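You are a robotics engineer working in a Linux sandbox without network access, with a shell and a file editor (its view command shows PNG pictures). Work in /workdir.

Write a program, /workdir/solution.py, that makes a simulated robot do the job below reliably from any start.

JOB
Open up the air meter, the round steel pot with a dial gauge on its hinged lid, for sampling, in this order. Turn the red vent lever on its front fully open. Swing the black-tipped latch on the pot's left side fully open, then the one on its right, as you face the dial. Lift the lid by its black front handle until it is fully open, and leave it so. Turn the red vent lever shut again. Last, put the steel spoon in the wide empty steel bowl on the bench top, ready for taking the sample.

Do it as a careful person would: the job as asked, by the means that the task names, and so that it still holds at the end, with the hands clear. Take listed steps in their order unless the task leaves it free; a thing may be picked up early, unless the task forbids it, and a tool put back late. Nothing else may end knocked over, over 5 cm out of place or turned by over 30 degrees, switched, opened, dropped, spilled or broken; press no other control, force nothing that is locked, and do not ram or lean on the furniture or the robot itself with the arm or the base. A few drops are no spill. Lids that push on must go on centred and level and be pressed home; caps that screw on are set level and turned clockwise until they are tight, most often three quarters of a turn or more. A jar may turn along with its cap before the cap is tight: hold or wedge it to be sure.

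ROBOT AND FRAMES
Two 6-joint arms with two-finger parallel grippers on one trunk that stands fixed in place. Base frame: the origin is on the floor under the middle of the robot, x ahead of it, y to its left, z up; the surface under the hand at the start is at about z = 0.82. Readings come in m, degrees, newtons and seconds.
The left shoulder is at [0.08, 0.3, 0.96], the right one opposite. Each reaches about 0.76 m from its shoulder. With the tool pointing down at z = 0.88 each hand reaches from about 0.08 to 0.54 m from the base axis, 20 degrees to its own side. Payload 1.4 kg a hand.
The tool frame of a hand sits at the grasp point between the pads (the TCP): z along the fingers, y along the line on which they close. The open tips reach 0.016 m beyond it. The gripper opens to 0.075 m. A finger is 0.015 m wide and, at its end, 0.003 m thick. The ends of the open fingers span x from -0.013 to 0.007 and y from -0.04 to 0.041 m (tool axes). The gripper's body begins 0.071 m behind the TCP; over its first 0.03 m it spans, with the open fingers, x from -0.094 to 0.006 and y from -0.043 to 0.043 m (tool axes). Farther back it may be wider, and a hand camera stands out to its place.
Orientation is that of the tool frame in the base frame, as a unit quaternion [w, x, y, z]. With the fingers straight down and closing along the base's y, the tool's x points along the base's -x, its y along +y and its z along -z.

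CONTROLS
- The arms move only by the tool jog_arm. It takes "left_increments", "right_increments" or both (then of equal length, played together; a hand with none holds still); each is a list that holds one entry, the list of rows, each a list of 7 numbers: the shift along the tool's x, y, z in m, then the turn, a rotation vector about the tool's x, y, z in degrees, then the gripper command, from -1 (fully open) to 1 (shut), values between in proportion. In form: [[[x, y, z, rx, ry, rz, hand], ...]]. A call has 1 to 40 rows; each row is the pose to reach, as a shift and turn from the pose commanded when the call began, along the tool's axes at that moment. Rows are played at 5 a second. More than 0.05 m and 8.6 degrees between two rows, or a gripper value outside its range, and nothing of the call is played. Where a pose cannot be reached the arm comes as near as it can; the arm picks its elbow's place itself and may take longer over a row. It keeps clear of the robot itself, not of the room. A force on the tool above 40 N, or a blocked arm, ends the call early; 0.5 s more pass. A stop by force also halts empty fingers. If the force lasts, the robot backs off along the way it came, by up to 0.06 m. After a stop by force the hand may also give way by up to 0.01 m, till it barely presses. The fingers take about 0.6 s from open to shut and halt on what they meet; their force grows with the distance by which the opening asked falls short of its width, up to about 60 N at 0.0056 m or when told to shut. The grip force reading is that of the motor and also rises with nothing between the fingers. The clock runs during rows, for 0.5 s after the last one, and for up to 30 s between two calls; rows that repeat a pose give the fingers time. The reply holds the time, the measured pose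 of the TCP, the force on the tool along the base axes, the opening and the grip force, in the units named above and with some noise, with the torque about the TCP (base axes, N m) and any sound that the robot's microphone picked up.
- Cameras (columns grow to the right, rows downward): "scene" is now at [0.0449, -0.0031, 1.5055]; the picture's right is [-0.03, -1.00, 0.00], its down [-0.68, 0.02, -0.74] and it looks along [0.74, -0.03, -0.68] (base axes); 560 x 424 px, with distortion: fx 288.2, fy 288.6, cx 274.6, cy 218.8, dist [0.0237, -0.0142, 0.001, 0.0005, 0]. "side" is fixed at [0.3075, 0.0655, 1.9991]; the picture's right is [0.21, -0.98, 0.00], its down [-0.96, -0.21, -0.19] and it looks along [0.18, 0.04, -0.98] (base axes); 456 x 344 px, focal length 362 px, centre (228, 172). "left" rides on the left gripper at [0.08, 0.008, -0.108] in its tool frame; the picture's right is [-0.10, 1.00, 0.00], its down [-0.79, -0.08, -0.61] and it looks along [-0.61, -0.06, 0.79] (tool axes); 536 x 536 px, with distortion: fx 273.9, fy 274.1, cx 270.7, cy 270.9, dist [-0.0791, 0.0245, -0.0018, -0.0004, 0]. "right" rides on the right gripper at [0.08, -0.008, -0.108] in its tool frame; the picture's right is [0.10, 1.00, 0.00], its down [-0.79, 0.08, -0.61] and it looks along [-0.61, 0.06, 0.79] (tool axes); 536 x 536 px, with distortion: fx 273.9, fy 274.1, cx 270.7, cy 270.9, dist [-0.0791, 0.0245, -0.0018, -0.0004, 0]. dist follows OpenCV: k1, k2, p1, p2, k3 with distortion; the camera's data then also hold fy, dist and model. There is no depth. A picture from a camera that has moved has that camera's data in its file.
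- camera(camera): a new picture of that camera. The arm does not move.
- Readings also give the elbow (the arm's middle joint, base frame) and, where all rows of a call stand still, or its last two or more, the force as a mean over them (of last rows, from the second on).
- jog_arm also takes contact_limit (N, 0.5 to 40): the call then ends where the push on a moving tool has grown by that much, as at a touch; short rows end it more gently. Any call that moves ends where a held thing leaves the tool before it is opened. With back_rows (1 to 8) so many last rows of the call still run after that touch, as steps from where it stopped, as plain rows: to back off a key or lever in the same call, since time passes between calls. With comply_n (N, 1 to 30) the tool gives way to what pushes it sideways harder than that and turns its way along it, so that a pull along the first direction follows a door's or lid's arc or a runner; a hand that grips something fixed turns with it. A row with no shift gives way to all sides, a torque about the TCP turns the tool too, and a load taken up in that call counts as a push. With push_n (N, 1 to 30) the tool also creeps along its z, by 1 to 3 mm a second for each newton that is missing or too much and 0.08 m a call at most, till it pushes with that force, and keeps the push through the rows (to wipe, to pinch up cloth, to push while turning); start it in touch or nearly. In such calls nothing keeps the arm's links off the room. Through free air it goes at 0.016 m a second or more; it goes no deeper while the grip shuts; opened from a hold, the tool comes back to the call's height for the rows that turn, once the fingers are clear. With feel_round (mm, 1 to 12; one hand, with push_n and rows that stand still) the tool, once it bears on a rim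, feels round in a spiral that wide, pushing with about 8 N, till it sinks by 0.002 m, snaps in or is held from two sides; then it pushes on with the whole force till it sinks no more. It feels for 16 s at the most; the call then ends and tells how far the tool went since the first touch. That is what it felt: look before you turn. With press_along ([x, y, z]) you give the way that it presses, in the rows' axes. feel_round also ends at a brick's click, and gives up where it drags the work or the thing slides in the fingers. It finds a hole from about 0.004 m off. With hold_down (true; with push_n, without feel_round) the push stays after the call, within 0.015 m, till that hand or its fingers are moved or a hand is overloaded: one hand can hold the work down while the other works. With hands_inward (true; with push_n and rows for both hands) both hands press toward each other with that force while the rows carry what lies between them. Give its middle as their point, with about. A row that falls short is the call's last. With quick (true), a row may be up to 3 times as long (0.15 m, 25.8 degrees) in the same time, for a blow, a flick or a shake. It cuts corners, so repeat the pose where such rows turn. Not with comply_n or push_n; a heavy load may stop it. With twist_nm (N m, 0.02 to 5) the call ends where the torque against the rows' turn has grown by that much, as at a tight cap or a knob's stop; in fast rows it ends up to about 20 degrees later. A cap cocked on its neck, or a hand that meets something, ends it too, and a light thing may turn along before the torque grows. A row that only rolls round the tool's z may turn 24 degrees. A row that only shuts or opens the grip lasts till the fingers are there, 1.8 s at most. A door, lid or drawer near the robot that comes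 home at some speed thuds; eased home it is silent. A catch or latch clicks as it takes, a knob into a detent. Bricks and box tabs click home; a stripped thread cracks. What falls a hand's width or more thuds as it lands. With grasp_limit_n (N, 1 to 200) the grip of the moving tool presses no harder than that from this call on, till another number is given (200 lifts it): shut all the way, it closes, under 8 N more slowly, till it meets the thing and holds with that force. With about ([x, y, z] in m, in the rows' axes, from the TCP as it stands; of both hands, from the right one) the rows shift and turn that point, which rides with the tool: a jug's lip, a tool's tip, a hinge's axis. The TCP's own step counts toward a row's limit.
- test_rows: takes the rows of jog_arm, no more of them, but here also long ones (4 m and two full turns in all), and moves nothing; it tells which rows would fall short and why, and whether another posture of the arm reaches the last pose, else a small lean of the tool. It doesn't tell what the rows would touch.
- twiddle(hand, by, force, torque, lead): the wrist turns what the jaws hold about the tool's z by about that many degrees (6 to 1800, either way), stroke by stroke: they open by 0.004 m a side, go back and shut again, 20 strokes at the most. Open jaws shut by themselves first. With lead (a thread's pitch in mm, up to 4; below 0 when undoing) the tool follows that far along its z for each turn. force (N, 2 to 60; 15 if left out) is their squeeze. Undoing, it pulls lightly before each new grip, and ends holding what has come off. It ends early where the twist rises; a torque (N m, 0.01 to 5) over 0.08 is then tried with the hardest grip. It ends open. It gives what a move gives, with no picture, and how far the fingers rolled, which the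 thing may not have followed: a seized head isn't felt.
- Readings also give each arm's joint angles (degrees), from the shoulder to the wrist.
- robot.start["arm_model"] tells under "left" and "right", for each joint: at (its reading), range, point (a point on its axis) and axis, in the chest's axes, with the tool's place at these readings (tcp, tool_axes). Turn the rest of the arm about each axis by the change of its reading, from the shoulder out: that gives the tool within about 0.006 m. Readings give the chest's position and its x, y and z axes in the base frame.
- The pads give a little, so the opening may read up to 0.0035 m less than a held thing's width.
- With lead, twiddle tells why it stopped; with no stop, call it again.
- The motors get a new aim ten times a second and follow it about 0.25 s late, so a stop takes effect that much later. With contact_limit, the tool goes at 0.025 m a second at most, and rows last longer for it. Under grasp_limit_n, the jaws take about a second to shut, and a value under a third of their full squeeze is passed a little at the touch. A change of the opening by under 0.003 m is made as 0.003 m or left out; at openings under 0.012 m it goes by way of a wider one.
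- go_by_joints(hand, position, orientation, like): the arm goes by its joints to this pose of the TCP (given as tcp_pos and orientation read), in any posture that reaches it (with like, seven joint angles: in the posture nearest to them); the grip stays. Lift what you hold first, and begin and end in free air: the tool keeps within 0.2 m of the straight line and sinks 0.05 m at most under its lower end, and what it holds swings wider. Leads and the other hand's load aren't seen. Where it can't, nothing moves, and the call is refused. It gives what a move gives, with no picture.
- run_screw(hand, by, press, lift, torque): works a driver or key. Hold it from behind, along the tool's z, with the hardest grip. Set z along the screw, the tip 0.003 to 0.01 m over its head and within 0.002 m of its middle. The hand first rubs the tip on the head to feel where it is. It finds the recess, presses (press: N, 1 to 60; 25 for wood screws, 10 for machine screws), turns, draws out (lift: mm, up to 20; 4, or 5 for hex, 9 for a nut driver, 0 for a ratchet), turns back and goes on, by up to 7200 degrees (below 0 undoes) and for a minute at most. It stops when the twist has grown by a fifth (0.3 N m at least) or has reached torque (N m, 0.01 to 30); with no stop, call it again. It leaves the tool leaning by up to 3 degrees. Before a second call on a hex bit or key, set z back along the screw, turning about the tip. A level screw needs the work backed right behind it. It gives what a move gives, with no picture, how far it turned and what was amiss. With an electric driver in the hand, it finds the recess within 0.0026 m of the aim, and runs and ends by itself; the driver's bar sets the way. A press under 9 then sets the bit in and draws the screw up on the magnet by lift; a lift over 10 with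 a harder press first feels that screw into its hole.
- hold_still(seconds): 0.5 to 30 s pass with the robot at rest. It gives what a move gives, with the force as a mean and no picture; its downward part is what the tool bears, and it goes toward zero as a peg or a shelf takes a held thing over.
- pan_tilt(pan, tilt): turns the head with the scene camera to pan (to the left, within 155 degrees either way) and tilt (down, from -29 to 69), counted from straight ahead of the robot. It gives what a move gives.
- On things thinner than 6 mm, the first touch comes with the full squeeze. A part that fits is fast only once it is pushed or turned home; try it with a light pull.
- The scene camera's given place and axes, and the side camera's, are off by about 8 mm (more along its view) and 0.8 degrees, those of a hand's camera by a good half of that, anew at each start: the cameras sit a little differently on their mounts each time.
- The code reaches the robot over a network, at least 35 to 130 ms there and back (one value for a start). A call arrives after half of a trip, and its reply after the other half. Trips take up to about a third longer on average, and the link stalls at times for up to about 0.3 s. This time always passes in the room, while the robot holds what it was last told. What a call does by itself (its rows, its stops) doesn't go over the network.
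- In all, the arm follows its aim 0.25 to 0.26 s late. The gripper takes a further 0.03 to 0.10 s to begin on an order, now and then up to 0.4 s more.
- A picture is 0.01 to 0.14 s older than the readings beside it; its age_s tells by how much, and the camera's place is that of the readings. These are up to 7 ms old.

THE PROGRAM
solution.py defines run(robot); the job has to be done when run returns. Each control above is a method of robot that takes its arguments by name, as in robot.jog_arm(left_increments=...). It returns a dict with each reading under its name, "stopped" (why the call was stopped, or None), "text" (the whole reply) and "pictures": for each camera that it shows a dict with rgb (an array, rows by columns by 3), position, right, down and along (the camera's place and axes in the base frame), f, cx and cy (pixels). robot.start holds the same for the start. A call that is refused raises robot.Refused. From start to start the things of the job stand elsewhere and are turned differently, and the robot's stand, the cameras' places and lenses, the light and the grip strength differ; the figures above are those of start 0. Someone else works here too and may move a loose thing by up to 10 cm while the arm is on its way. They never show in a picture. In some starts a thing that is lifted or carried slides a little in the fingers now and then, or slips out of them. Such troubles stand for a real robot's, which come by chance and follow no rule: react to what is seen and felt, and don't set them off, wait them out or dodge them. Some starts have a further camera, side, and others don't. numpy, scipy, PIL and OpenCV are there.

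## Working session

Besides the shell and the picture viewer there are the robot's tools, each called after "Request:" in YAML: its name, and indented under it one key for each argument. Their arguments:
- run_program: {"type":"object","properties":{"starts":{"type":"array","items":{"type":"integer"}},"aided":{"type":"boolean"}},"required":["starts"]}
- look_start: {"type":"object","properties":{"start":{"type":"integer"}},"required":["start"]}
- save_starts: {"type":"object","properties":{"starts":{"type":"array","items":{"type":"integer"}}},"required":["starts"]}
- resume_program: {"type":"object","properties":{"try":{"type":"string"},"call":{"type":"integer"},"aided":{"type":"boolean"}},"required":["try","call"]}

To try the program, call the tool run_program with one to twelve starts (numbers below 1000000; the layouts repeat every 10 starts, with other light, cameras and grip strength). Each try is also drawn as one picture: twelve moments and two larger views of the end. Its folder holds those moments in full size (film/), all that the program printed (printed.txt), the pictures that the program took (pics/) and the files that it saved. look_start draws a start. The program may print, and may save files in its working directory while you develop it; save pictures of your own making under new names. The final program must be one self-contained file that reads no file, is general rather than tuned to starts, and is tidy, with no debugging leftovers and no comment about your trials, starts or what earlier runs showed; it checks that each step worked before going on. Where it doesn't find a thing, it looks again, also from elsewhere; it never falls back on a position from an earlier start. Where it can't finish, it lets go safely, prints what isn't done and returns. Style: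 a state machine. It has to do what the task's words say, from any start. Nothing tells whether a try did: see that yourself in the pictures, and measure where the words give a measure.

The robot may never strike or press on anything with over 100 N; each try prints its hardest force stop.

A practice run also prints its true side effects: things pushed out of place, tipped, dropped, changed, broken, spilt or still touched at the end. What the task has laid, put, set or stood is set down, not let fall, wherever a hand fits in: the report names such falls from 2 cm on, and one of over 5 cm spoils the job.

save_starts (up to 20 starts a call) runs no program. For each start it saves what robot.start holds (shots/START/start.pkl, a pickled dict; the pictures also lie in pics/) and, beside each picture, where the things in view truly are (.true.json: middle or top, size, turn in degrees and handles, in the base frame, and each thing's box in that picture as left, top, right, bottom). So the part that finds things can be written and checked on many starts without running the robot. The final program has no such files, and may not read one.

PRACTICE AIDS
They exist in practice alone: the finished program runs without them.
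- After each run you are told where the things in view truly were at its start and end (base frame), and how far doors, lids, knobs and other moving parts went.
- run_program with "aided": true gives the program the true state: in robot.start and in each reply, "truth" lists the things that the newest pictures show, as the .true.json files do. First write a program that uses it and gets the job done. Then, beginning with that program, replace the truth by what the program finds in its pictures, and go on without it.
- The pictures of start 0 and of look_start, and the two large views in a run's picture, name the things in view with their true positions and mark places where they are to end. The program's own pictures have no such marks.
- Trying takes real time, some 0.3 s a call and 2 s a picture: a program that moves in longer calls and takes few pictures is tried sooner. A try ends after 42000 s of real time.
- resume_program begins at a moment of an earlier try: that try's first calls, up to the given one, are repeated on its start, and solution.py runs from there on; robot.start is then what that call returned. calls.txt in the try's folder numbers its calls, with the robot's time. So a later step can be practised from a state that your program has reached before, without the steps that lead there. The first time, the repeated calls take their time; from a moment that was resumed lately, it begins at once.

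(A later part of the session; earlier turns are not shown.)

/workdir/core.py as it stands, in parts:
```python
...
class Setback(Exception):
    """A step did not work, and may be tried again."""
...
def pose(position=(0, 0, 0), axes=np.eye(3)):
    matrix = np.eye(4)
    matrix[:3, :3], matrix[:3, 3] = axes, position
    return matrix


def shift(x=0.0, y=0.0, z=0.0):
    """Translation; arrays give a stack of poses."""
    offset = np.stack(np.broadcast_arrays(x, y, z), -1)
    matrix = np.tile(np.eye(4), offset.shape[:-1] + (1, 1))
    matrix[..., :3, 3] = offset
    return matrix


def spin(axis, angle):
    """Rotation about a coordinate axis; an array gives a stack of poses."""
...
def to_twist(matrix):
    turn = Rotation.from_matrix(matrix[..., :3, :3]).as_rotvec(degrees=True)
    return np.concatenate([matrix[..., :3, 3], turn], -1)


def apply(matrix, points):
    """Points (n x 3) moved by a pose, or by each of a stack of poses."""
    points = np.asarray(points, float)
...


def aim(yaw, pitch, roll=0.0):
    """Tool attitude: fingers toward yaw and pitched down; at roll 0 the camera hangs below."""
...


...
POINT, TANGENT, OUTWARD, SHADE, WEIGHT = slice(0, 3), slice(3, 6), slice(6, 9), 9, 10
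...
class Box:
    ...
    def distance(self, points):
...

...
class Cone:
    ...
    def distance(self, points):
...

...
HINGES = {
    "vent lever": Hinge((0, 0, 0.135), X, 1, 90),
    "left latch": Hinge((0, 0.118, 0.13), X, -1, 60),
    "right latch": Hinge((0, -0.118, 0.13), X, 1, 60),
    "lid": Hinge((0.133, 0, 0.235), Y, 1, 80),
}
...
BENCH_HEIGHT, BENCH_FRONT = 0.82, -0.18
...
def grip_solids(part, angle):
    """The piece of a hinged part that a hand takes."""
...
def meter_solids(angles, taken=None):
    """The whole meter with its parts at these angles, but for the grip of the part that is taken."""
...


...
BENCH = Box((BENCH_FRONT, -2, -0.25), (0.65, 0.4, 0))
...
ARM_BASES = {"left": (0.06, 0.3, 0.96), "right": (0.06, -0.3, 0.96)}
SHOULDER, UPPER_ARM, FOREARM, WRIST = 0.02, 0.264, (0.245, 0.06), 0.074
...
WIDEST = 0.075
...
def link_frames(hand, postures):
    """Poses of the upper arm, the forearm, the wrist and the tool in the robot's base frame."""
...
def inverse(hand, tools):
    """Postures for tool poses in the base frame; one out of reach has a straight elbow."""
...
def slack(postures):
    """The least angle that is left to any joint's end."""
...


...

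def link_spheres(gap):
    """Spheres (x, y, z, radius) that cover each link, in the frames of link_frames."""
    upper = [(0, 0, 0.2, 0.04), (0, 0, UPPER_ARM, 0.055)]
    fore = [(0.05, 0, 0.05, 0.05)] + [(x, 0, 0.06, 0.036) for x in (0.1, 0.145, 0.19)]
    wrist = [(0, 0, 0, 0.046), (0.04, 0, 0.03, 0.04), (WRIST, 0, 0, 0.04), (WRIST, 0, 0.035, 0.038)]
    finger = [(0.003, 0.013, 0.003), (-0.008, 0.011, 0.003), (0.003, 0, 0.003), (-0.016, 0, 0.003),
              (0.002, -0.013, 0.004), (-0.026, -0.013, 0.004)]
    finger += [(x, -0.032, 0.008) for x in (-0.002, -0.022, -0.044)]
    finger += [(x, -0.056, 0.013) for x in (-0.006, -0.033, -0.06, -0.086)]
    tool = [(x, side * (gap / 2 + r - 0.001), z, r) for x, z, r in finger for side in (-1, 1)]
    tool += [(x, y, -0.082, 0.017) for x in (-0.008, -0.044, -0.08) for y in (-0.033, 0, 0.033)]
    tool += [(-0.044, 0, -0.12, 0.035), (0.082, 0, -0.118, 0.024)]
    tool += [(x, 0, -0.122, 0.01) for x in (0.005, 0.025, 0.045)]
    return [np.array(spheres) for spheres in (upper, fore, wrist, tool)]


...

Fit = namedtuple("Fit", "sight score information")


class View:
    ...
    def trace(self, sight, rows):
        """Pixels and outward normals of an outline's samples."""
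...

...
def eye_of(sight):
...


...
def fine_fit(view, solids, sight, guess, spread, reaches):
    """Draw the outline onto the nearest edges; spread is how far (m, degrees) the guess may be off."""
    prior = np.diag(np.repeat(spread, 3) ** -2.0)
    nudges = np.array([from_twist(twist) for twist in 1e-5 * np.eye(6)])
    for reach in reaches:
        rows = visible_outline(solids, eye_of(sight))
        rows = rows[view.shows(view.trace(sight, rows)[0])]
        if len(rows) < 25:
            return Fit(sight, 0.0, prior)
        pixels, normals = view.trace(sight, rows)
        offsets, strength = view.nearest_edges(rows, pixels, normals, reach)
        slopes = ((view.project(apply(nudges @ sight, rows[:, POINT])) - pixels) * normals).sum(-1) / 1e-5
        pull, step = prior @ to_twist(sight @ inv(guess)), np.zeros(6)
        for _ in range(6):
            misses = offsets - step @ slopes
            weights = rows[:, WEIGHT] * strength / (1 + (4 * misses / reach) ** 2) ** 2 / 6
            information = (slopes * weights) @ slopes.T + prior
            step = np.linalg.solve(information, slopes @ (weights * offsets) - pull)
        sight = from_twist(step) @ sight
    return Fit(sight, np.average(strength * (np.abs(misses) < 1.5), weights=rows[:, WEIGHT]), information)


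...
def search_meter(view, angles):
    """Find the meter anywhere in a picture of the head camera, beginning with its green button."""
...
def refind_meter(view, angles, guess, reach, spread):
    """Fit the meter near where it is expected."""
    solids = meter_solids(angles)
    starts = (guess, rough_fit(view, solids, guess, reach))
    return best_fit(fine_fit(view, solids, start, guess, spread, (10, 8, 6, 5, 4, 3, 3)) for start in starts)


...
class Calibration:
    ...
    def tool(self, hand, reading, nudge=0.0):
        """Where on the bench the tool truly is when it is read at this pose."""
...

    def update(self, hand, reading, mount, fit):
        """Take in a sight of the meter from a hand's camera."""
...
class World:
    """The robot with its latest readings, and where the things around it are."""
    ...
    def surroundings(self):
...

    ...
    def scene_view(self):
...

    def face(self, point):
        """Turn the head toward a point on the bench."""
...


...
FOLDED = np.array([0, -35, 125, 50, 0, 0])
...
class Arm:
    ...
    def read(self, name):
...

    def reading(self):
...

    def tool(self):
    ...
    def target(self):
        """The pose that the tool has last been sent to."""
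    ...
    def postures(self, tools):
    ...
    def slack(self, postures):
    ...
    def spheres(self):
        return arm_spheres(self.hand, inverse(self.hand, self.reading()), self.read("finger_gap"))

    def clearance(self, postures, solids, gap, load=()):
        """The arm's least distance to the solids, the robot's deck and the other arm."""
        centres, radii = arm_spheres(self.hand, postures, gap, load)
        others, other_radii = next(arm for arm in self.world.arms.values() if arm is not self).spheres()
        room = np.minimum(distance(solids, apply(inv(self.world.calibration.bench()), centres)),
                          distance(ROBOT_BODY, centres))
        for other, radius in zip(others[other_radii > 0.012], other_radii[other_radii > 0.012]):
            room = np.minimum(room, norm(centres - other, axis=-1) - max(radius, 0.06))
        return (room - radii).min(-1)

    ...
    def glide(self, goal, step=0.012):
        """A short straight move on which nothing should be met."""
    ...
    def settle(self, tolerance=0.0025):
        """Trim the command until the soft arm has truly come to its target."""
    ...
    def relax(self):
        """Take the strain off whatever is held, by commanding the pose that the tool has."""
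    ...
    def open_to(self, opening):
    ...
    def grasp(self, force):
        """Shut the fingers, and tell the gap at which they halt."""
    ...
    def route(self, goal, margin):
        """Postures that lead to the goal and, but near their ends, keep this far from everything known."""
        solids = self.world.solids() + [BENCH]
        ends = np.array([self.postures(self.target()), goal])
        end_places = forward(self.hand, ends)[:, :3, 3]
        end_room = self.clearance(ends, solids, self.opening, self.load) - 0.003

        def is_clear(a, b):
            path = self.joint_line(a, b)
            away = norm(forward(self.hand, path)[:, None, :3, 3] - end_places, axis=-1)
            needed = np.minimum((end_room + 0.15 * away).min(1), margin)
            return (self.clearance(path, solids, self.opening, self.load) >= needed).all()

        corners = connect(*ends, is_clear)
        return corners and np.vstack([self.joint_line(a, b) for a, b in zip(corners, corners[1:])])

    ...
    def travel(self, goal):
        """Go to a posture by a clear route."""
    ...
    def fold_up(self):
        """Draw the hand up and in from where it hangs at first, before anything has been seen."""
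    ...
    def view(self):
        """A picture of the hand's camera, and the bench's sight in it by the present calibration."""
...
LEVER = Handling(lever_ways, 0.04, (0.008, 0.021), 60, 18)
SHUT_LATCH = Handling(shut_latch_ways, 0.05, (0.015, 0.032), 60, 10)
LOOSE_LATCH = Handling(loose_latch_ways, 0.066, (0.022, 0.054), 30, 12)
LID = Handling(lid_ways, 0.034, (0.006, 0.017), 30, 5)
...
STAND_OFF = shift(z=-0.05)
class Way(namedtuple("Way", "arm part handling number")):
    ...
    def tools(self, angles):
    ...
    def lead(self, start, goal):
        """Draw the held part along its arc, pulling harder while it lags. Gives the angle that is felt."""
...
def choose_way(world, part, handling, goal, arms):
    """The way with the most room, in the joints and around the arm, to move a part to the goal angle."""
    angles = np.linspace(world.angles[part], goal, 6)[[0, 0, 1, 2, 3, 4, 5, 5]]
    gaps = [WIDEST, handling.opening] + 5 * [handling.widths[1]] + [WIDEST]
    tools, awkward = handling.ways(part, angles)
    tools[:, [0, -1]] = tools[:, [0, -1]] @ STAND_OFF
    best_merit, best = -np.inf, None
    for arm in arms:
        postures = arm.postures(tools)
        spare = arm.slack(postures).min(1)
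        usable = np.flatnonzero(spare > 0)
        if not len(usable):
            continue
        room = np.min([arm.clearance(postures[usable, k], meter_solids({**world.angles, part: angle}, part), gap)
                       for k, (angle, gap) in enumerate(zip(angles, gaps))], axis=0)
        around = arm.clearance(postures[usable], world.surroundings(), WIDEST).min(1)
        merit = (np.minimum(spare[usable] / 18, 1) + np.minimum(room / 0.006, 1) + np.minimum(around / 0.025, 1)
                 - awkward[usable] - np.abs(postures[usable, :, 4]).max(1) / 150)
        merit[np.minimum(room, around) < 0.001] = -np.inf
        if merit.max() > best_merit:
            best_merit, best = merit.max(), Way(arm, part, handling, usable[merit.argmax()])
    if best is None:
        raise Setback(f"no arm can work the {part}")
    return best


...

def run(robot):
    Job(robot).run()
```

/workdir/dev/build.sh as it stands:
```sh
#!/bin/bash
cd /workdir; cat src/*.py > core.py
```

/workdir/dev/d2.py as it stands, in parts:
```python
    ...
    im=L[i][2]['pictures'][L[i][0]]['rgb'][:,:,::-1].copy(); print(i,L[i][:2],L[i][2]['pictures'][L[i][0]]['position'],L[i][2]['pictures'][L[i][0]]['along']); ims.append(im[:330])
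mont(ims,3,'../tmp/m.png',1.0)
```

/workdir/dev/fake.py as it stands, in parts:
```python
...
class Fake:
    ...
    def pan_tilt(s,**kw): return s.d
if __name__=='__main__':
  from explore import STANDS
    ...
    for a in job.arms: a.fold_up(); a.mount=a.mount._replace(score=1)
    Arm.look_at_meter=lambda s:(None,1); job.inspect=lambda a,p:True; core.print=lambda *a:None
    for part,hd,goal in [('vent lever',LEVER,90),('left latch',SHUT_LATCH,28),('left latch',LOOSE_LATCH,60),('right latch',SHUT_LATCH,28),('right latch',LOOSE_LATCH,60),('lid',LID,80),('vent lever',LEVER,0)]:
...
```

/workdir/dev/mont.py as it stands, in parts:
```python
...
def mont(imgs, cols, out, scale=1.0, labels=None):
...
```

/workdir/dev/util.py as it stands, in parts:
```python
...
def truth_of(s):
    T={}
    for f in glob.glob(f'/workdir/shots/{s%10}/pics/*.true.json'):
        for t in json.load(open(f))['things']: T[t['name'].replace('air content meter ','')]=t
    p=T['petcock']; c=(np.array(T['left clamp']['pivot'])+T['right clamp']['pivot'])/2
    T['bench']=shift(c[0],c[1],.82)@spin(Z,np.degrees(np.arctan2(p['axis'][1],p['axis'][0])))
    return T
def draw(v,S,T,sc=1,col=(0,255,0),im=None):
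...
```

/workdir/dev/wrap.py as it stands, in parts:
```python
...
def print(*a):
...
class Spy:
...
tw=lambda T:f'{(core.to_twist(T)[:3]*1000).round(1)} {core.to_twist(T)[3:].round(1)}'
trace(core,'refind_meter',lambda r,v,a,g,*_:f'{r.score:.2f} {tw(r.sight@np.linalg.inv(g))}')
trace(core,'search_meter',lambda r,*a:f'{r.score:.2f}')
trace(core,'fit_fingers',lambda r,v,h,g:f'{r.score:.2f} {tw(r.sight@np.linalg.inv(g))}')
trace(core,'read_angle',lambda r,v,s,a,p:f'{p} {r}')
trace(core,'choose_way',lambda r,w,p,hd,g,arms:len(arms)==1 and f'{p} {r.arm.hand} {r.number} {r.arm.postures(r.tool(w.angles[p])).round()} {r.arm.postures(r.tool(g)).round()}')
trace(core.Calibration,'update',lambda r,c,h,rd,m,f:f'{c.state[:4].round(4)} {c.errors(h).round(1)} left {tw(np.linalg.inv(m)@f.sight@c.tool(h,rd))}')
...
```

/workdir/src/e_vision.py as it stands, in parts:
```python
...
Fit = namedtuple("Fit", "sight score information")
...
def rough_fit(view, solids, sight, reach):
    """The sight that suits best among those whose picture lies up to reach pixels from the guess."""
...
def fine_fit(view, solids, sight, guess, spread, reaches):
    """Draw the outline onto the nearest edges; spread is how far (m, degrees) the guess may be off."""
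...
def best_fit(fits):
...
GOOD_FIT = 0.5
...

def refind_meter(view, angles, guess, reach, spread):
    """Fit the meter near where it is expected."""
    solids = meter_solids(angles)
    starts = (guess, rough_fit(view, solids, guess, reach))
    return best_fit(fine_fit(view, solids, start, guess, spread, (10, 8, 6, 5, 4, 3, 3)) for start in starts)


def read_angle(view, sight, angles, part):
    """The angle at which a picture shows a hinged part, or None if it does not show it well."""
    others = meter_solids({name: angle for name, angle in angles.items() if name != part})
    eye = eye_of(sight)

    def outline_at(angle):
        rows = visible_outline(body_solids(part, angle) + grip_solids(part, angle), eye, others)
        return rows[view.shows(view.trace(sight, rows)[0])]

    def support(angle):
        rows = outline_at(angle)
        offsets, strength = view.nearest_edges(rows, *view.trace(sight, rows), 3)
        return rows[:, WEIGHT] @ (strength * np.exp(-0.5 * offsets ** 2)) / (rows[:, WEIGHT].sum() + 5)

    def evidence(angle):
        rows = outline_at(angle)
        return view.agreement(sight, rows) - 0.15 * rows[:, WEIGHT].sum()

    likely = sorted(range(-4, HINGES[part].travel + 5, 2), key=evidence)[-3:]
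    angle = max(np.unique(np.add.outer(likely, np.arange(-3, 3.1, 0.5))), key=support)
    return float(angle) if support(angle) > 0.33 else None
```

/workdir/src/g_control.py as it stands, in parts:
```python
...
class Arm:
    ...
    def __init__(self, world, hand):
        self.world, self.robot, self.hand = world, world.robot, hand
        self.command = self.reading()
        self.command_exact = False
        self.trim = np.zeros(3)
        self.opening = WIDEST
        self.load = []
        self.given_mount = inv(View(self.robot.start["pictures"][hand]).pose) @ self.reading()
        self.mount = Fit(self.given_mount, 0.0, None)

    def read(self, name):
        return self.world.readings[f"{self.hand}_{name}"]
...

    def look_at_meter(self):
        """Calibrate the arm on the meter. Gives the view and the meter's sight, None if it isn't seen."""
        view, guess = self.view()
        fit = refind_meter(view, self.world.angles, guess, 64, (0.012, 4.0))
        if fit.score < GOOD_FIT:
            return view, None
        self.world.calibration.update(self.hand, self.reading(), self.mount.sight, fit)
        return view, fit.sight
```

View /workdir/tmp/m.png

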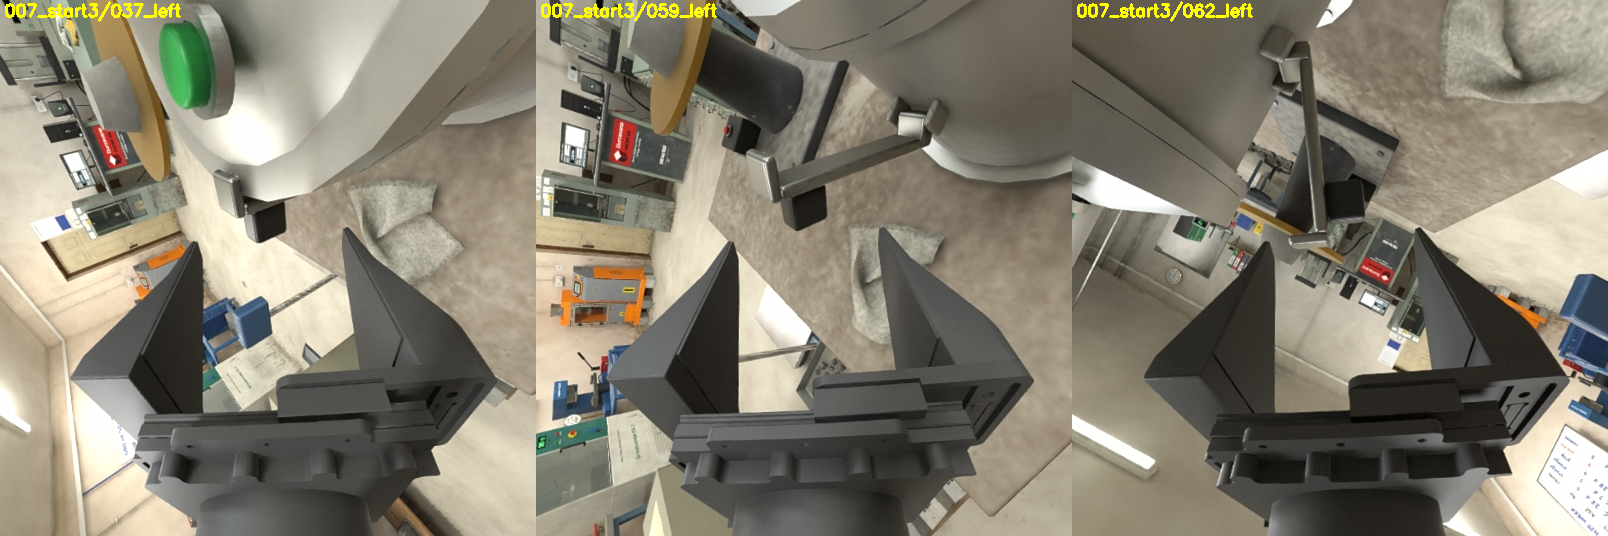

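```bash
cd /workdir; python3 - <<'E'
p='/workdir/src/e_vision.py'; s=open(p).read()
s=s.replace('''        pull, step = prior @ to_twist(sight @ inv(guess)), np.zeros(6)
''','''        blur = np.hypot(1, MODEL_ERROR * view.focal[0] / apply(sight, rows[:, POINT])[:, Z])
        pull, step = prior @ to_twist(sight @ inv(guess)), np.zeros(6)
''')
s=s.replace("weights = rows[:, WEIGHT] * strength / (1 + (4 * misses / reach) ** 2) ** 2 / 6","weights = rows[:, WEIGHT] * strength / (1 + (4 * misses / blur / reach) ** 2) ** 2 / (4 * blur ** 2)")
s=s.replace("np.average(strength * (np.abs(misses) < 1.5), weights=rows[:, WEIGHT])","np.average(strength * np.exp(-0.2 * (misses / blur) ** 2), weights=rows[:, WEIGHT])")
s=s.replace('''Fit = namedtuple("Fit", "sight score information")
''','''Fit = namedtuple("Fit", "sight score information")
MODEL_ERROR = 0.0006
''')
s=s.replace("(10, 8, 6, 5, 4, 3, 3)) for start in starts","(10, 8, 6, 5, 4, 4, 4)) for start in starts")
open(p,'w').write(s)
E
dev/build.sh; cd dev; cat > replay.py <<'E'
from util import *
import core
def hand_views(run_):
    """yields (call number, world, arm, truth dict) with the logged picture ready for arm.view()"""
    start,log=pickle.load(open(glob.glob(f'/workdir/runs/{run_}*/log.pkl')[0],'rb'))
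    class R: pass
    r=R(); r.start=start; w=World(r); T={}; first=True
    for n,(name,kw,d) in enumerate(log,1):
        if isinstance(d,str): continue
        for t in d.get('truth') or []: T[t['name'].replace('air content meter ','')]=t
        if name!='camera': w.readings=d; continue
        r.camera=lambda **k:d
        if T: w.angles=dict(zip(HINGES,[T[k]['now'] for k in('petcock','left clamp','right clamp','lid')]))
        if kw['camera']=='scene' and first:
            first=False; v=w.scene_view(); b=v.pose@search_meter(v,w.angles).sight; w.calibration.state[:4]=(*b[:2,3],.82,to_twist(b)[5])
        yield n,w,w.arms.get(kw['camera']),T
if __name__=='__main__':
    ims=[]; keep=[int(a) for a in sys.argv[2:]]
    for n,w,arm,T in hand_views(sys.argv[1]):
        if arm is None: continue
        t0=arm.tool(); v,g=arm.view(); f=refind_meter(v,w.angles,g,64,(.012,4.)); w.calibration.update(arm.hand,arm.reading(),arm.mount.sight,f)
        print(n,arm.hand,'%.2f'%f.score,'tcp moved',((arm.tool()-t0)[:3,3]*1000).round(1),'fit-kalman',((inv(f.sight)@arm.mount.sight-arm.tool())[:3,3]*1000).round(1))
        if n in keep: ims.append(draw(v,meter_solids(w.angles),f.sight,2)[:560,200:800])
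        if keep and n>=max(keep): break
    if ims: mont(ims,3,'../tmp/m.png')
E
python3 replay.py 007 30 48 50
```

```text
8 left 0.79 tcp moved [-12.   22.6  -3.6] fit-kalman [-0.8 -0.1 -0.2]
10 left 0.81 tcp moved [ 2.1  1.3 -0.3] fit-kalman [ 0.2 -0.1 -0.3]
28 left 0.82 tcp moved [ 1.2 -0.1  0.9] fit-kalman [ 0.   0.1 -0.1]
30 left 0.84 tcp moved [-0.5 -2.  -2.7] fit-kalman [ 0.2  0.  -0. ]
48 left 0.82 tcp moved [-0.1  0.9 -1. ] fit-kalman [-0.   0.1 -0.2]
50 left 0.71 tcp moved [-0.7  3.8 -0.3] fit-kalman [ 0.1  1.1 -0.9]
```

View /workdir/tmp/m.png

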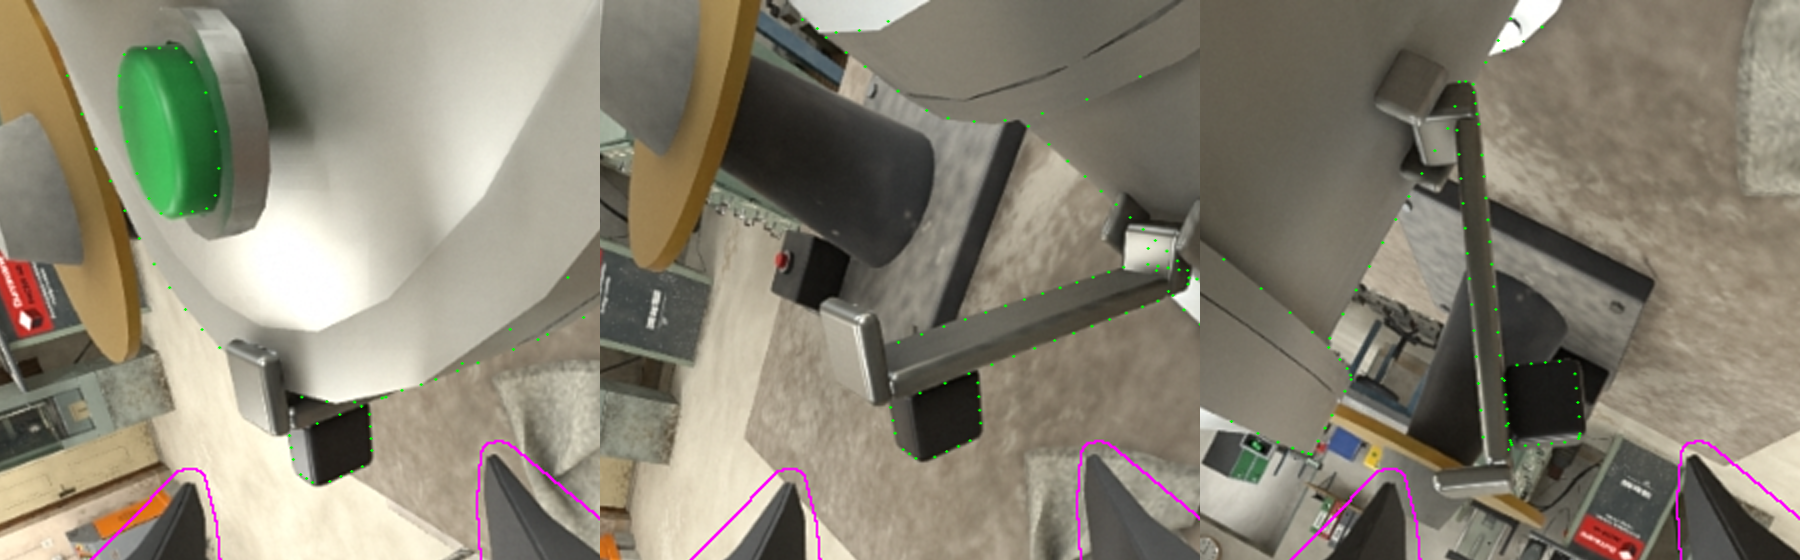

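```bash
cd /workdir; python3 - <<'E'
p='/workdir/src/e_vision.py'; s=open(p).read()
a=s.index('def refind_meter'); b=s.index('def read_angle')
s=s[:a]+s[b:]
s=s.rstrip('\n')+'''


def refind_meter(view, angles, part, guess, spread):
    """Fit the meter near where it is expected, along with one part's angle. Gives the fit and that angle."""
    def fit_at(angle, start):
        solids = meter_solids({**angles, part: angle})
        return fine_fit(view, solids, start, guess, spread, (10, 8, 6, 5, 4, 4)), angle

    expected = angles[part]
    starts = (guess, rough_fit(view, meter_solids(angles), guess, 64))
    sight = best_fit(fit_at(expected, start)[0] for start in starts).sight
    seen = read_angle(view, sight, angles, part)
    trials = np.append(expected + np.arange(-4.5, 5, 1.5), expected if seen is None else seen)
    return max((fit_at(angle, sight) for angle in np.unique(np.clip(trials, 0, HINGES[part].travel))),
               key=lambda found: found[0].score - 0.005 * min(abs(found[1] - expected), 5))


'''
open(p,'w').write(s)
p='/workdir/src/g_control.py'; s=open(p).read()
a=s.index('    def look_at_meter')
s=s[:a]+'''    def look_at(self, part):
        """Calibrate the arm on the meter and note this part's angle. False if the meter isn't seen well."""
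        view, guess = self.view()
        spread = (0.005, 1.5) if self.calibrated else (0.012, 4.0)
        fit, angle = refind_meter(view, self.world.angles, part, guess, spread)
        if min(fit.score, self.mount.score) < GOOD_FIT:
            return False
        self.world.calibration.update(self.hand, self.reading(), self.mount.sight, fit)
        self.world.angles[part], self.calibrated = float(angle), True
        return True


'''
s=s.replace("        self.mount = Fit(self.given_mount, 0.0, None)\n","        self.mount = Fit(self.given_mount, 0.0, None)\n        self.calibrated = False\n")
open(p,'w').write(s)
p='/workdir/dev/replay.py'; s=open(p).read()
a=s.index("        t0=arm.tool()"); 
s=s[:a]+'''        t0=arm.tool(); v,g=arm.view(); sp=(0.005, 1.5) if arm.calibrated else (0.012, 4.0)
        part=min(HINGES,key=lambda p:distance(grip_solids(p,w.angles[p]),(t0@shift(z=.05))[None,:3,3])[0]); tr=w.angles[part]; o=''
        for b in (0,-3.5,3.5,-12,12):
            e=np.clip(tr+b,0,HINGES[part].travel)
            if b and e==tr: continue
            f,a=refind_meter(v,{**w.angles,part:e},part,g,sp)
            if b==0: f0=f
            o+=' | %+.0f: %.2f %+.1f d%.1f'%(b,f.score,a-tr,norm((inv(f.sight)@arm.mount.sight-(inv(f0.sight)@arm.mount.sight if b else t0))[:3,3])*1000)
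        w.calibration.update(arm.hand,arm.reading(),arm.mount.sight,f0); arm.calibrated=True
        print(n,arm.hand[0],part[:5],tr,o)
'''
open(p,'w').write(s)
E
dev/build.sh; cd dev; (python3 replay.py 007 > ../tmp/a.txt &  python3 replay.py 006; wait; cat ../tmp/a.txt)
```

```text
8 l lid -0.0  | +0: 0.81 +0.0 d8.9 | +4: 0.81 +0.5 d1.0 | +12: 0.81 +0.0 d0.0
10 l vent  0.0  | +0: 0.82 +0.0 d4.9 | +4: 0.82 +0.0 d0.0 | +12: 0.82 +0.0 d0.0
29 l vent  90.0  | +0: 0.82 -0.5 d1.8 | -4: 0.82 -0.5 d0.0 | -12: 0.82 -1.0 d0.4
31 l left  0.0  | +0: 0.86 +0.0 d6.4 | +4: 0.85 +0.5 d0.4 | +12: 0.62 +9.0 d2.3
52 l left  60.0  | +0: 0.82 +0.0 d1.4 | -4: 0.82 -0.5 d0.7 | -12: 0.79 -1.5 d1.6
55 r vent  90.0  | +0: 0.76 -0.5 d5.8 | -4: 0.77 -2.0 d2.0 | -12: 0.77 -2.0 d2.0
57 r right 0.0  | +0: 0.74 +0.5 d3.2 | +4: 0.74 +0.5 d0.0 | +12: 0.74 +1.0 d0.7
82 r right 60.0  | +0: 0.75 +0.0 d2.6 | -4: 0.75 -0.5 d0.4 | -12: 0.69 -12.0 d0.9
85 l lid -0.0  | +0: 0.79 +0.0 d4.3 | +4: 0.79 +0.0 d0.0 | +12: 0.79 +0.0 d0.0
118 l lid 80.0  | +0: 0.90 +0.0 d2.5 | -4: 0.90 +0.0 d0.0 | -12: 0.47 -9.0 d21.4
120 l vent  90.0  | +0: 0.87 -0.5 d3.2 | -4: 0.87 -1.5 d0.9 | -12: 0.87 -1.5 d0.9
140 l vent  -0.0  | +0: 0.85 +0.5 d2.3 | +4: 0.85 +0.5 d0.0 | +12: 0.85 +0.5 d0.0
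8 l lid -0.0  | +0: 0.79 +0.0 d26.1 | +4: 0.79 +0.0 d0.0 | +12: 0.79 +0.0 d0.0
10 l vent  0.0  | +0: 0.81 +0.0 d2.5 | +4: 0.81 +0.5 d0.3 | +12: 0.81 +0.5 d0.3
28 l vent  90.0  | +0: 0.82 +0.0 d1.5 | -4: 0.82 -0.5 d0.4 | -12: 0.82 -1.0 d0.8
30 l left  0.0  | +0: 0.83 +1.5 d3.9 | +4: 0.83 +1.5 d0.0 | +12: 0.84 +0.5 d1.1
48 l left  32.9  | +0: 0.83 +0.0 d1.7 | -4: 0.84 -0.5 d1.1 | +4: 0.84 -1.0 d2.1 | -12: 0.84 -0.4 d0.9 | +12: 0.80 +0.6 d1.4
50 l left  32.9  | +0: 0.70 +0.0 d3.4 | -4: 0.70 -0.5 d1.2 | +4: 0.65 +2.0 d3.6 | -12: 0.70 -0.4 d1.0 | +12: 0.52 +9.0 d12.9
52 l left  32.9  | +0: 0.71 +0.1 d1.0 | -4: 0.72 +0.6 d1.4 | +4: 0.72 +0.5 d1.2 | -12: 0.71 +0.1 d0.0 | +12: 0.52 +9.0 d12.9
54 l left  32.9  | +0: 0.72 +0.1 d0.6 | -4: 0.72 +0.6 d1.3 | +4: 0.72 +0.5 d1.0 | -12: 0.72 +0.1 d0.0 | +12: 0.52 +9.0 d13.0
56 l left  32.9  | +0: 0.72 +0.1 d0.5 | -4: 0.72 +0.6 d1.3 | +4: 0.72 +0.5 d1.0 | -12: 0.72 +0.1 d0.0 | +12: 0.52 +9.0 d13.0
```

```bash
cd /workdir; python3 - <<'E'
p='/workdir/src/e_vision.py'; s=open(p).read()
s=s.replace("trials = np.append(expected + np.arange(-4.5, 5, 1.5), expected if seen is None else seen)","trials = np.append(expected + np.outer((-1, 1), (0, 1.5, 3, 5, 8, 12)), expected if seen is None else seen)")
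open(p,'w').write(s)
p='/workdir/src/g_control.py'; s=open(p).read()
s=s.replace('''    def clearance(self, postures, solids, gap, load=()):
        """The arm's least distance to the solids, the robot's deck and the other arm."""
        centres, radii = arm_spheres(self.hand, postures, gap, load)
''','''    def clearance(self, postures, solids, on_tool=()):
        """The least distance of the arm, and of these spheres on its tool, to the solids and the robot."""
        centres, radii = arm_spheres(self.hand, postures, on_tool)
''')
s=s.replace('''arm_spheres(self.hand, inverse(self.hand, self.reading()), self.read("finger_gap"))''','''arm_spheres(self.hand, inverse(self.hand, self.reading()), [finger_spheres(self.read("finger_gap"))])''')
s=s.replace("        solids = self.world.solids() + [BENCH]\n        ends","        solids, on_tool = self.world.solids() + [BENCH], [finger_spheres(self.opening), *self.load]\n        ends")
s=s.replace("solids, self.opening, self.load)","solids, on_tool)")
open(p,'w').write(s)
p='/workdir/src/d_kinematics.py'; s=open(p).read()
a=s.index('def link_spheres')
s=s[:a]+'''# Spheres (x, y, z, radius) that cover each link, in the frames of link_frames, and one finger (x, z, radius).
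LINK_SPHERES = [
    [(0, 0, 0.2, 0.04), (0, 0, UPPER_ARM, 0.055)],
    [(0.05, 0, 0.05, 0.05)] + [(x, 0, 0.06, 0.036) for x in (0.1, 0.145, 0.19)],
    [(0, 0, 0, 0.046), (0.04, 0, 0.03, 0.04), (WRIST, 0, 0, 0.04), (WRIST, 0, 0.035, 0.038)],
    [(x, y, -0.082, 0.017) for x in (-0.008, -0.044, -0.08) for y in (-0.033, 0, 0.033)]
    + [(-0.044, 0, -0.12, 0.035), (0.082, 0, -0.118, 0.024)] + [(x, 0, -0.122, 0.01) for x in (0.005, 0.025, 0.045)],
]
FINGER = ([(0.003, 0.013, 0.003), (-0.008, 0.011, 0.003), (0.003, 0, 0.003), (-0.016, 0, 0.003)]
          + [(x, -0.013, 0.004) for x in (0.002, -0.012, -0.026)]
          + [(x, -0.032, 0.008) for x in (-0.002, -0.016, -0.03, -0.044)]
          + [(x, -0.056, 0.013) for x in (-0.006, -0.033, -0.06, -0.086)])


def finger_spheres(gap):
    return np.array([(x, side * (gap / 2 + r - 0.001), z, r) for x, z, r in FINGER for side in (-1, 1)])


def arm_spheres(hand, postures, on_tool):
    """Centres and radii, in the base frame, of the arm's spheres and of further ones on its tool."""
    links = [np.array(link) for link in LINK_SPHERES[:-1]] + [np.vstack([LINK_SPHERES[-1], *on_tool])]
    centres = [apply(frame, link[:, :3]) for frame, link in zip(link_frames(hand, postures), links)]
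    return np.concatenate(centres, -2), np.concatenate([link[:, 3] for link in links])


def room_around(spheres, frames, solids):
    """The least distance to the solids of spheres that ride on each of these frames."""
    return (distance(solids, apply(frames, spheres[:, :3])) - spheres[:, 3]).min(-1)


'''
open(p,'w').write(s)
p='/workdir/src/h_plans.py'; s=open(p).read()
a=s.index('        room = np.min([arm.clearance'); b=s.index('        if merit.max()')
s=s[:a]+'''        by_fingers = np.min([room_around(finger_spheres(gap), tools[usable, k], scenes[k])
                             for k, gap in enumerate(gaps)], axis=0)
        by_arm = np.min([arm.clearance(postures[usable, k], scene) for k, scene in enumerate(scenes)], axis=0)
        merit = (np.minimum(spare[usable] / 18, 1) + np.minimum(by_fingers / 0.006, 1) + np.minimum(by_arm / 0.025, 1.2)
                 - awkward[usable] - np.abs(postures[usable, :, 4]).max(1) / 150)
        merit[(by_fingers < 0.001) | (by_arm < 0.006)] = -np.inf
'''+s[b:]
s=s.replace("    tools, awkward = handling.ways(part, angles)\n    tools[:,","    scenes = [meter_solids({**world.angles, part: angle}, part) + world.surroundings() for angle in angles]\n    tools, awkward = handling.ways(part, angles)\n    tools[:,")
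open(p,'w').write(s)
E
cat > src/j_job.py <<'E'
# ---------------------------------------------------------------- the job

class Job:
    """The state machine. A state is a method that returns the next state, or raises Setback."""

    ATTEMPTS = 4

    def __init__(self, robot):
        self.robot = robot
        self.world = World(robot)
        self.arms = list(self.world.arms.values())
        self.working = None

    def run(self, state=None):
        state, setbacks = state or self.find_meter, Counter()
        while state:
            try:
                state = state()
            except (Setback, self.robot.Refused) as trouble:
                print(f"{state.__name__}: {trouble}")
                setbacks[state.__name__] += 1
                if setbacks[state.__name__] >= self.ATTEMPTS:
                    return

    # ---- states

    def find_meter(self):
        for arm in self.arms:
            arm.fold_up()
        first_pan, first_tilt = self.robot.start["head pan, tilt"]
        for pan, tilt in ((first_pan, first_tilt), (0, 40), (45, 35), (-45, 35), (85, 40), (-85, 40)):
            self.robot.pan_tilt(pan=pan, tilt=tilt)
            view = self.world.scene_view()
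            fit = search_meter(view, self.world.angles)
            if fit.score > GOOD_FIT:
                bench = view.pose @ fit.sight
                self.world.calibration.state[:4] = (*bench[:2, 3], BENCH_HEIGHT, to_twist(bench)[5])
                return self.open_vent
        raise Setback("the air meter is not to be seen")

    def open_vent(self):
        self.work("vent lever", LEVER, 90)
        return self.open_left_latch

    def open_left_latch(self):
        self.open_latch("left latch")
        return self.open_right_latch

    def open_right_latch(self):
        self.open_latch("right latch")
        return self.open_lid

    def open_lid(self):
        self.work("lid", LID, 80)
        return self.shut_vent

    def shut_vent(self):
        self.work("vent lever", LEVER, 0)
        return self.find_spoon

    def find_spoon(self):
        self.park(self.working)
        self.world.face((0, -0.2, 0.1))
        self.world.scene_view()

    # ---- steps

    def park(self, arm):
        x, y, _ = self.world.calibration.bench()[:3, 3]
        aside = 25 if arm.hand == "left" else -35
        arm.travel(np.r_[np.degrees(np.arctan2(y, x)) + aside, FOLDED[1:]])

    def take_up(self, arm):
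        """Let this arm do the next work: park the other, and calibrate this one from a safe distance."""
        if self.working not in (None, arm):
            self.park(self.working)
        self.working = arm
        x, y, _ = self.world.calibration.bench()[:3, 3] - ARM_BASES[arm.hand]
        for turn, pitch in ((0, 35), (10, 45), (-10, 28)):
            if not arm.calibrated:
                arm.travel(np.array([np.degrees(np.arctan2(y, x)) + turn, -32, 122, pitch, 0, 0]))
                arm.open_to(WIDEST)
                arm.look_at("lid")
        if not arm.calibrated:
            raise Setback(f"the {arm.hand} hand's camera does not show the meter")

    def open_latch(self, part):
        if self.world.angles[part] < 20:
            self.work(part, SHUT_LATCH, 28, accepted=(20, 60))
        self.work(part, LOOSE_LATCH, 60)

    def work(self, part, handling, goal, accepted=None):
        """Move a hinged part to the goal angle, and see that it is there."""
        world = self.world
        least, most = accepted or (goal - 2.5, goal + 2.5)
        arm = choose_way(world, part, handling, goal, self.arms).arm
        self.take_up(arm)
        way = choose_way(world, part, handling, goal, [arm])
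        arm.travel(arm.postures(way.tool(world.angles[part]) @ STAND_OFF))
        arm.open_to(WIDEST)
        arm.look_at(part)
        start = world.angles[part]
        arm.open_to(handling.opening)
        arm.glide(way.tool(start) @ shift(z=-0.035))
        arm.settle(0.004)
        arm.glide(way.tool(start), 0.007)
        arm.settle()
        if handling.widths[0] < arm.grasp(handling.squeeze) < handling.widths[1]:
            world.angles[part] = way.lead(start, goal)
            arm.relax()
        arm.open_to(handling.opening)
        arm.glide(arm.target() @ STAND_OFF)
        arm.open_to(WIDEST)
        arm.look_at(part)
        if not least <= world.angles[part] <= most:
            raise Setback(f"the {part} stands at {world.angles[part]:.0f} degrees, not at {goal}")


def run(robot):
    Job(robot).run()
E
python3 - <<'E'
p='/workdir/dev/wrap.py'; s=open(p).read()
s=s.replace("""trace(core,'refind_meter',lambda r,v,a,g,*_:f'{r.score:.2f} {tw(r.sight@np.linalg.inv(g))}')""","""trace(core,'refind_meter',lambda r,v,a,p,g,*_:f'{r[0].score:.2f} {p} {a[p]}->{r[1]} {tw(r[0].sight@np.linalg.inv(g))}')""")
s=s.replace("trace(core,'read_angle',lambda r,v,s,a,p:f'{p} {r}')\n","")
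a=s.index('def run(robot')
s=s[:a]+'''STATES=[n for n in vars(core.Job) if n.startswith(('find_','open_v','open_le','open_r','open_lid','shut_','take_spoon','lay_','check_'))]
class P(pickle.Pickler):
    def persistent_id(s,o): return 'robot' if isinstance(o,Spy) else None
def snapping(name):
    f=getattr(core.Job,name)
    def g(job):
        n=len(job.robot.log); print(f' == {name} after {n}')
        with open(f'snap_{name}_{n}.pkl','wb') as o: P(o).dump(job)
        return f(job)
    g.__name__=name; setattr(core.Job,name,g)
for n in STATES: snapping(n)
def load_snap(path,robot):
    u=pickle.Unpickler(open(path,'rb')); u.persistent_load=lambda i:robot; old=u.load()
    job=core.Job(robot)
    for a,b in [(old,job),(old.world,job.world)]+list(zip(old.arms,job.arms)):
        for k,v in vars(b).items():
            if k not in vars(a): setattr(a,k,v)
    return old
def run(robot,body=None,snap=None,state=None):
    spy=Spy(robot)
    try:
        if snap:
            import os; spy.start,log=pickle.load(open(os.path.dirname(snap)+'/log.pkl','rb')); n=int(snap[:-4].split('_')[-1]); spy.log=log[:n]
            job=load_snap(snap,spy); state=state or os.path.basename(snap)[5:].rsplit('_',1)[0]
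        else: job=core.Job(spy)
        spy.world=job.world
        if state: job.find_meter=getattr(job,state)
        body(job) if body else job.run()
    finally:
        pickle.dump((spy.start,spy.log),open('log.pkl','wb'))
'''
open(p,'w').write(s)
p='/workdir/dev/fake.py'; s=open(p).read()
s=s.replace("Arm.look_at_meter=lambda s:(None,1); job.inspect=lambda a,p:True;","Arm.look_at=lambda s,p:setattr(s,'calibrated',True) or True;")
open(p,'w').write(s)
E
sed -i 's/def run(self, state=None):/def run(self):/; s/state or self.find_meter, Counter/self.find_meter, Counter/' src/j_job.py
dev/build.sh; python3 dev/fake.py | cut -c1-220 | head -5
cat > solution.py <<'E'
import sys
sys.path.insert(0,'/workdir/dev')
import wrap
from core import *
def body(job):
    job.find_meter(); w=job.world; arm=w.arms['right']; job.take_up(arm)
    w.bowl=np.array([-0.034,-0.442,0]); S=shift(-0.052,-0.25,0)@spin(Z,-44)
    for T in [shift(-0.1,-0.24,0.16)@aim(25,30),shift(-0.075,-0.27,0.115)@aim(40,8),shift(-0.04,-0.245,0.05)@aim(10,70),shift(-0.07,-0.232,0.04)@aim(-44,80),shift(-0.06,-0.245,0.035)@aim(46,75),shift(-0.06,-0.43,0.16)@aim(0,60),shift(-0.17,-0.43,0.15)@aim(15,0)]:
        q=arm.postures(T); print(q.round(),arm.slack(q),arm.clearance(q,w.solids()+[BENCH],[finger_spheres(.075)]))
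        if arm.slack(q)>0 and arm.clearance(q,w.solids()+[BENCH],[finger_spheres(.075)])>0.008: arm.travel(q); arm.look_at('lid')
def run(robot): wrap.run(robot,body)
E
```

```text
.05 ven l 27 68 0.3s | .05 lef l 193 61 0.7s | .05 lef l 46 55 0.3s | .05 rig r 192 70 0.5s | .05 rig r 44 57 0.3s | .05 lid l 74 130 0.8s | .05 ven l 21 73 0.2s
.15 ven l 27 69 0.3s | .15 lef l 213 67 0.6s | .15 lef l 46 57 0.2s | .15 rig r 192 70 0.5s | .15 rig r 44 56 0.3s | .15 lid l 98 126 0.9s | .15 ven l 16 73 0.2s
.2 ven l 27 61 0.2s | .2 lef l 178 80 0.8s | .2 lef l 46 57 0.2s | .2 rig r 192 71 0.4s | .2 rig r 52 56 0.3s | .2 lid l 136 124 0.9s | .2 ven l 11 73 0.2s
45 ven l 20 70 0.3s | 45 lef l 178 75 0.7s | 45 lef l 46 56 0.2s | 45 rig l 135 77 0.5s | 45 rig l 30 56 0.2s | 45 lid l 110 123 0.7s | 45 ven l 16 73 0.2s
-45 ven r 20 69 0.3s | -45 lef r 134 74 0.5s | -45 lef r 32 56 0.2s | -45 rig r 179 76 0.6s | -45 rig r 44 57 0.2s | -45 lid r 111 106 0.7s | -45 ven r 16 70 0.2s
```

Request:
run_program:
  starts: [0]
  aided: true

```text
start 0: the program ran to its end; ended at 45 s after 22 calls; force stops 0; side effects: none; picture: runs/008_start0/film.png
truly, at the start (base frame, m): air content meter petcock middle [0.437, 0.15, 0.983], turned to 0.0 degrees (shut 0.0, open 90.0); air content meter left clamp middle [0.58, 0.284, 1.016], turned to 0.0 degrees (shut 0.0, open 60.0); air content meter right clamp middle [0.58, 0.016, 1.016], turned to 0.0 degrees (shut 0.0, open 60.0); air content meter lid middle [0.577, 0.148, 1.082], turned to -0.0 degrees (shut 0.0, open 80.0); sampling spoon middle [0.528, -0.1, 0.829], turned -44.0 degrees; weighing bowl middle [0.546, -0.292, 0.86], turned 170.0 degrees; island south second drawer middle [0.537, -0.4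, 0.673], slid to 0.0 (shut 0.0, open 0.26); air content meter main valve button middle [0.54, 0.215, 1.095], slid to -0.0 (shut 0.0, open 0.004); rag middle [0.614, 0.41, 0.826], its own corners [[0.607, 0.46, 0.821], [0.527, 0.397, 0.821], [0.576, 0.335, 0.821], [0.706, 0.376, 0.821]], 68% lying open; porous stone middle [0.497, 0.13, 0.655], turned -131.0 degrees; porous stone middle [0.544, 0.207, 0.655], turned -23.0 degrees; island south first drawer middle [0.537, 0.15, 0.673], slid to 0.0 (shut 0.0, open 0.26); air content meter gauge needle middle [0.522, 0.155, 1.16], turned to -0.0 degrees (shut 0.0, open 270.0)
truly, at the end (base frame, m): air content meter petcock middle [0.437, 0.15, 0.983], turned to 0.0 degrees (shut 0.0, open 90.0); air content meter left clamp middle [0.58, 0.284, 1.016], turned to 0.0 degrees (shut 0.0, open 60.0); air content meter right clamp middle [0.58, 0.016, 1.016], turned to 0.0 degrees (shut 0.0, open 60.0); air content meter lid middle [0.577, 0.148, 1.082], turned to -0.0 degrees (shut 0.0, open 80.0); sampling spoon middle [0.536, -0.095, 0.829], turned -43.0 degrees; weighing bowl middle [0.546, -0.292, 0.86], turned 170.0 degrees; air content meter main valve button middle [0.54, 0.215, 1.095], slid to -0.0 (shut 0.0, open 0.004); air content meter gauge needle middle [0.522, 0.155, 1.16], turned to -0.0 degrees (shut 0.0, open 270.0); island south second drawer middle [0.537, -0.4, 0.673], slid to 0.0 (shut 0.0, open 0.26); air content meter pump lever middle [0.499, 0.09, 1.249], turned to -28.0 degrees (shut -28.0, open 0.0); rag middle [0.614, 0.41, 0.826], its own corners [[0.607, 0.46, 0.821], [0.527, 0.397, 0.821], [0.576, 0.335, 0.821], [0.706, 0.376, 0.821]], 68% lying open; drop-hammer tester hammer middle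 [0.581, -0.5, 1.305], slid to 0.299 (shut -0.045, open 0.3)
truly, parts that move: air content meter petcock turns from 0 (shut) to 90 (open) degrees: 0 at the start, 0 to 0 on the way, 0 at the end; air content meter left clamp turns from 0 (shut) to 60 (open) degrees: 0 at the start, 0 to 0 on the way, 0 at the end; air content meter right clamp turns from 0 (shut) to 60 (open) degrees: 0 at the start, 0 to 0 on the way, 0 at the end; air content meter lid turns from 0 (shut) to 80 (open) degrees: -0 at the start, -0 to -0 on the way, -0 at the end; island south second drawer slides from 0 (shut) to 260 (open) mm: 0 at the start, 0 to 0 on the way, 0 at the end; air content meter main valve button slides from 0 (shut) to 4 (open) mm: -0 at the start, -0 to -0 on the way, -0 at the end; island south first drawer slides from 0 (shut) to 260 (open) mm: 0 at the start, 0 to 0 on the way, 0 at the end; air content meter gauge needle turns from 0 (shut) to 270 (open) degrees: -0 at the start, -0 to -0 on the way, -0 at the end
[ 26.   6. 117.  -3.  -1.   1.] 57.92280677805441 0.040515370881468664
[ 13.  19. 136. -56.  27.  -4.] 31.419878721176573 0.02622044427647887
[23. 54. 51. 56. -4. 12.] 24.822297024337104 0.013115082128651027
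[24. 62. 38. 77. -9. 67.] 11.26411456866984 0.010771195719430512
[ 23.  55.  51.  60.   6. -22.] 25.189220749232852 0.013497777023313576
[ 2. 25. 76. 48. -1.  2.] 39.30722925303368 0.06887485249488642
[ -8.  -9. 168. -69.  23.   0.] 6.972486163648938 0.017933222211591993
```

```bash
cd /workdir/dev; cat > d2.py <<'E'
from replay import *
V={}
for n,w,arm,T in hand_views('008'):
    if arm is None: continue
    ok=arm.look_at('lid'); v,g=arm.view(); t=T['sampling spoon']; V[n]=(v,g,pose(np.array(t['centre'])*(1,1,0)-(.58,.15,0))@spin(Z,t['yaw'])); print(n,ok,t['centre'],t['yaw'],eye_of(g))
pickle.dump(V,open('../tmp/V.pkl','wb'))
mont([V[n][0].rgb[:330,:,::-1].astype(np.uint8)[::-1,::-1].copy() for n in list(V)[1:]],4,'../tmp/m.png',.8,list(V)[1:])
E
python3 d2.py; grep refind ../runs/008*/trace.txt
```

```text
8 True [0.528, -0.1, 0.829] -44.0 [-0.397 -0.351  0.242]
10 True [0.528, -0.1, 0.829] -44.0 [-0.223 -0.3    0.144]
12 True [0.528, -0.1, 0.829] -44.0 [-0.161 -0.348  0.054]
14 False [0.528, -0.1, 0.829] -44.0 [-0.148 -0.271  0.124]
16 False [0.528, -0.1, 0.829] -44.0 [-0.144 -0.169  0.134]
18 True [0.536, -0.095, 0.829] -43.0 [-0.13  -0.326  0.112]
20 False [0.536, -0.095, 0.829] -43.0 [-0.182 -0.435  0.208]
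22 True [0.536, -0.095, 0.829] -43.0 [-0.272 -0.46   0.07 ]
   refind_meter 0.75 lid 0.0->0.0 [-1.5 -1.9 -8.3] [-0.3  0.5  2. ] (1.8s)
   refind_meter 0.83 lid 0.0->0.0 [-2.  -1.5 -0.4] [-0.2 -0.2  0. ] (1.7s)
   refind_meter 0.82 lid 0.0->0.0 [-0.1 -0.1  1.5] [ 0.1  0.1 -0.1] (1.8s)
   refind_meter 0.00 lid 0.0->0.0 [ 0. -0.  0.] [-0. -0.  0.] (0.8s)
   refind_meter 0.00 lid 0.0->0.0 [0. 0. 0.] [-0.  0. -0.] (0.7s)
   refind_meter 0.73 lid 0.0->0.0 [0.9 0.  0.1] [-0.2  0.6  0.1] (1.6s)
   refind_meter 0.00 lid 0.0->0.0 [-0.  0.  0.] [ 0. -0. -0.] (0.9s)
   refind_meter 0.77 lid 0.0->0.0 [-0.6 -1.5 -0.8] [-0.  -0.5 -0.3] (1.6s)
```

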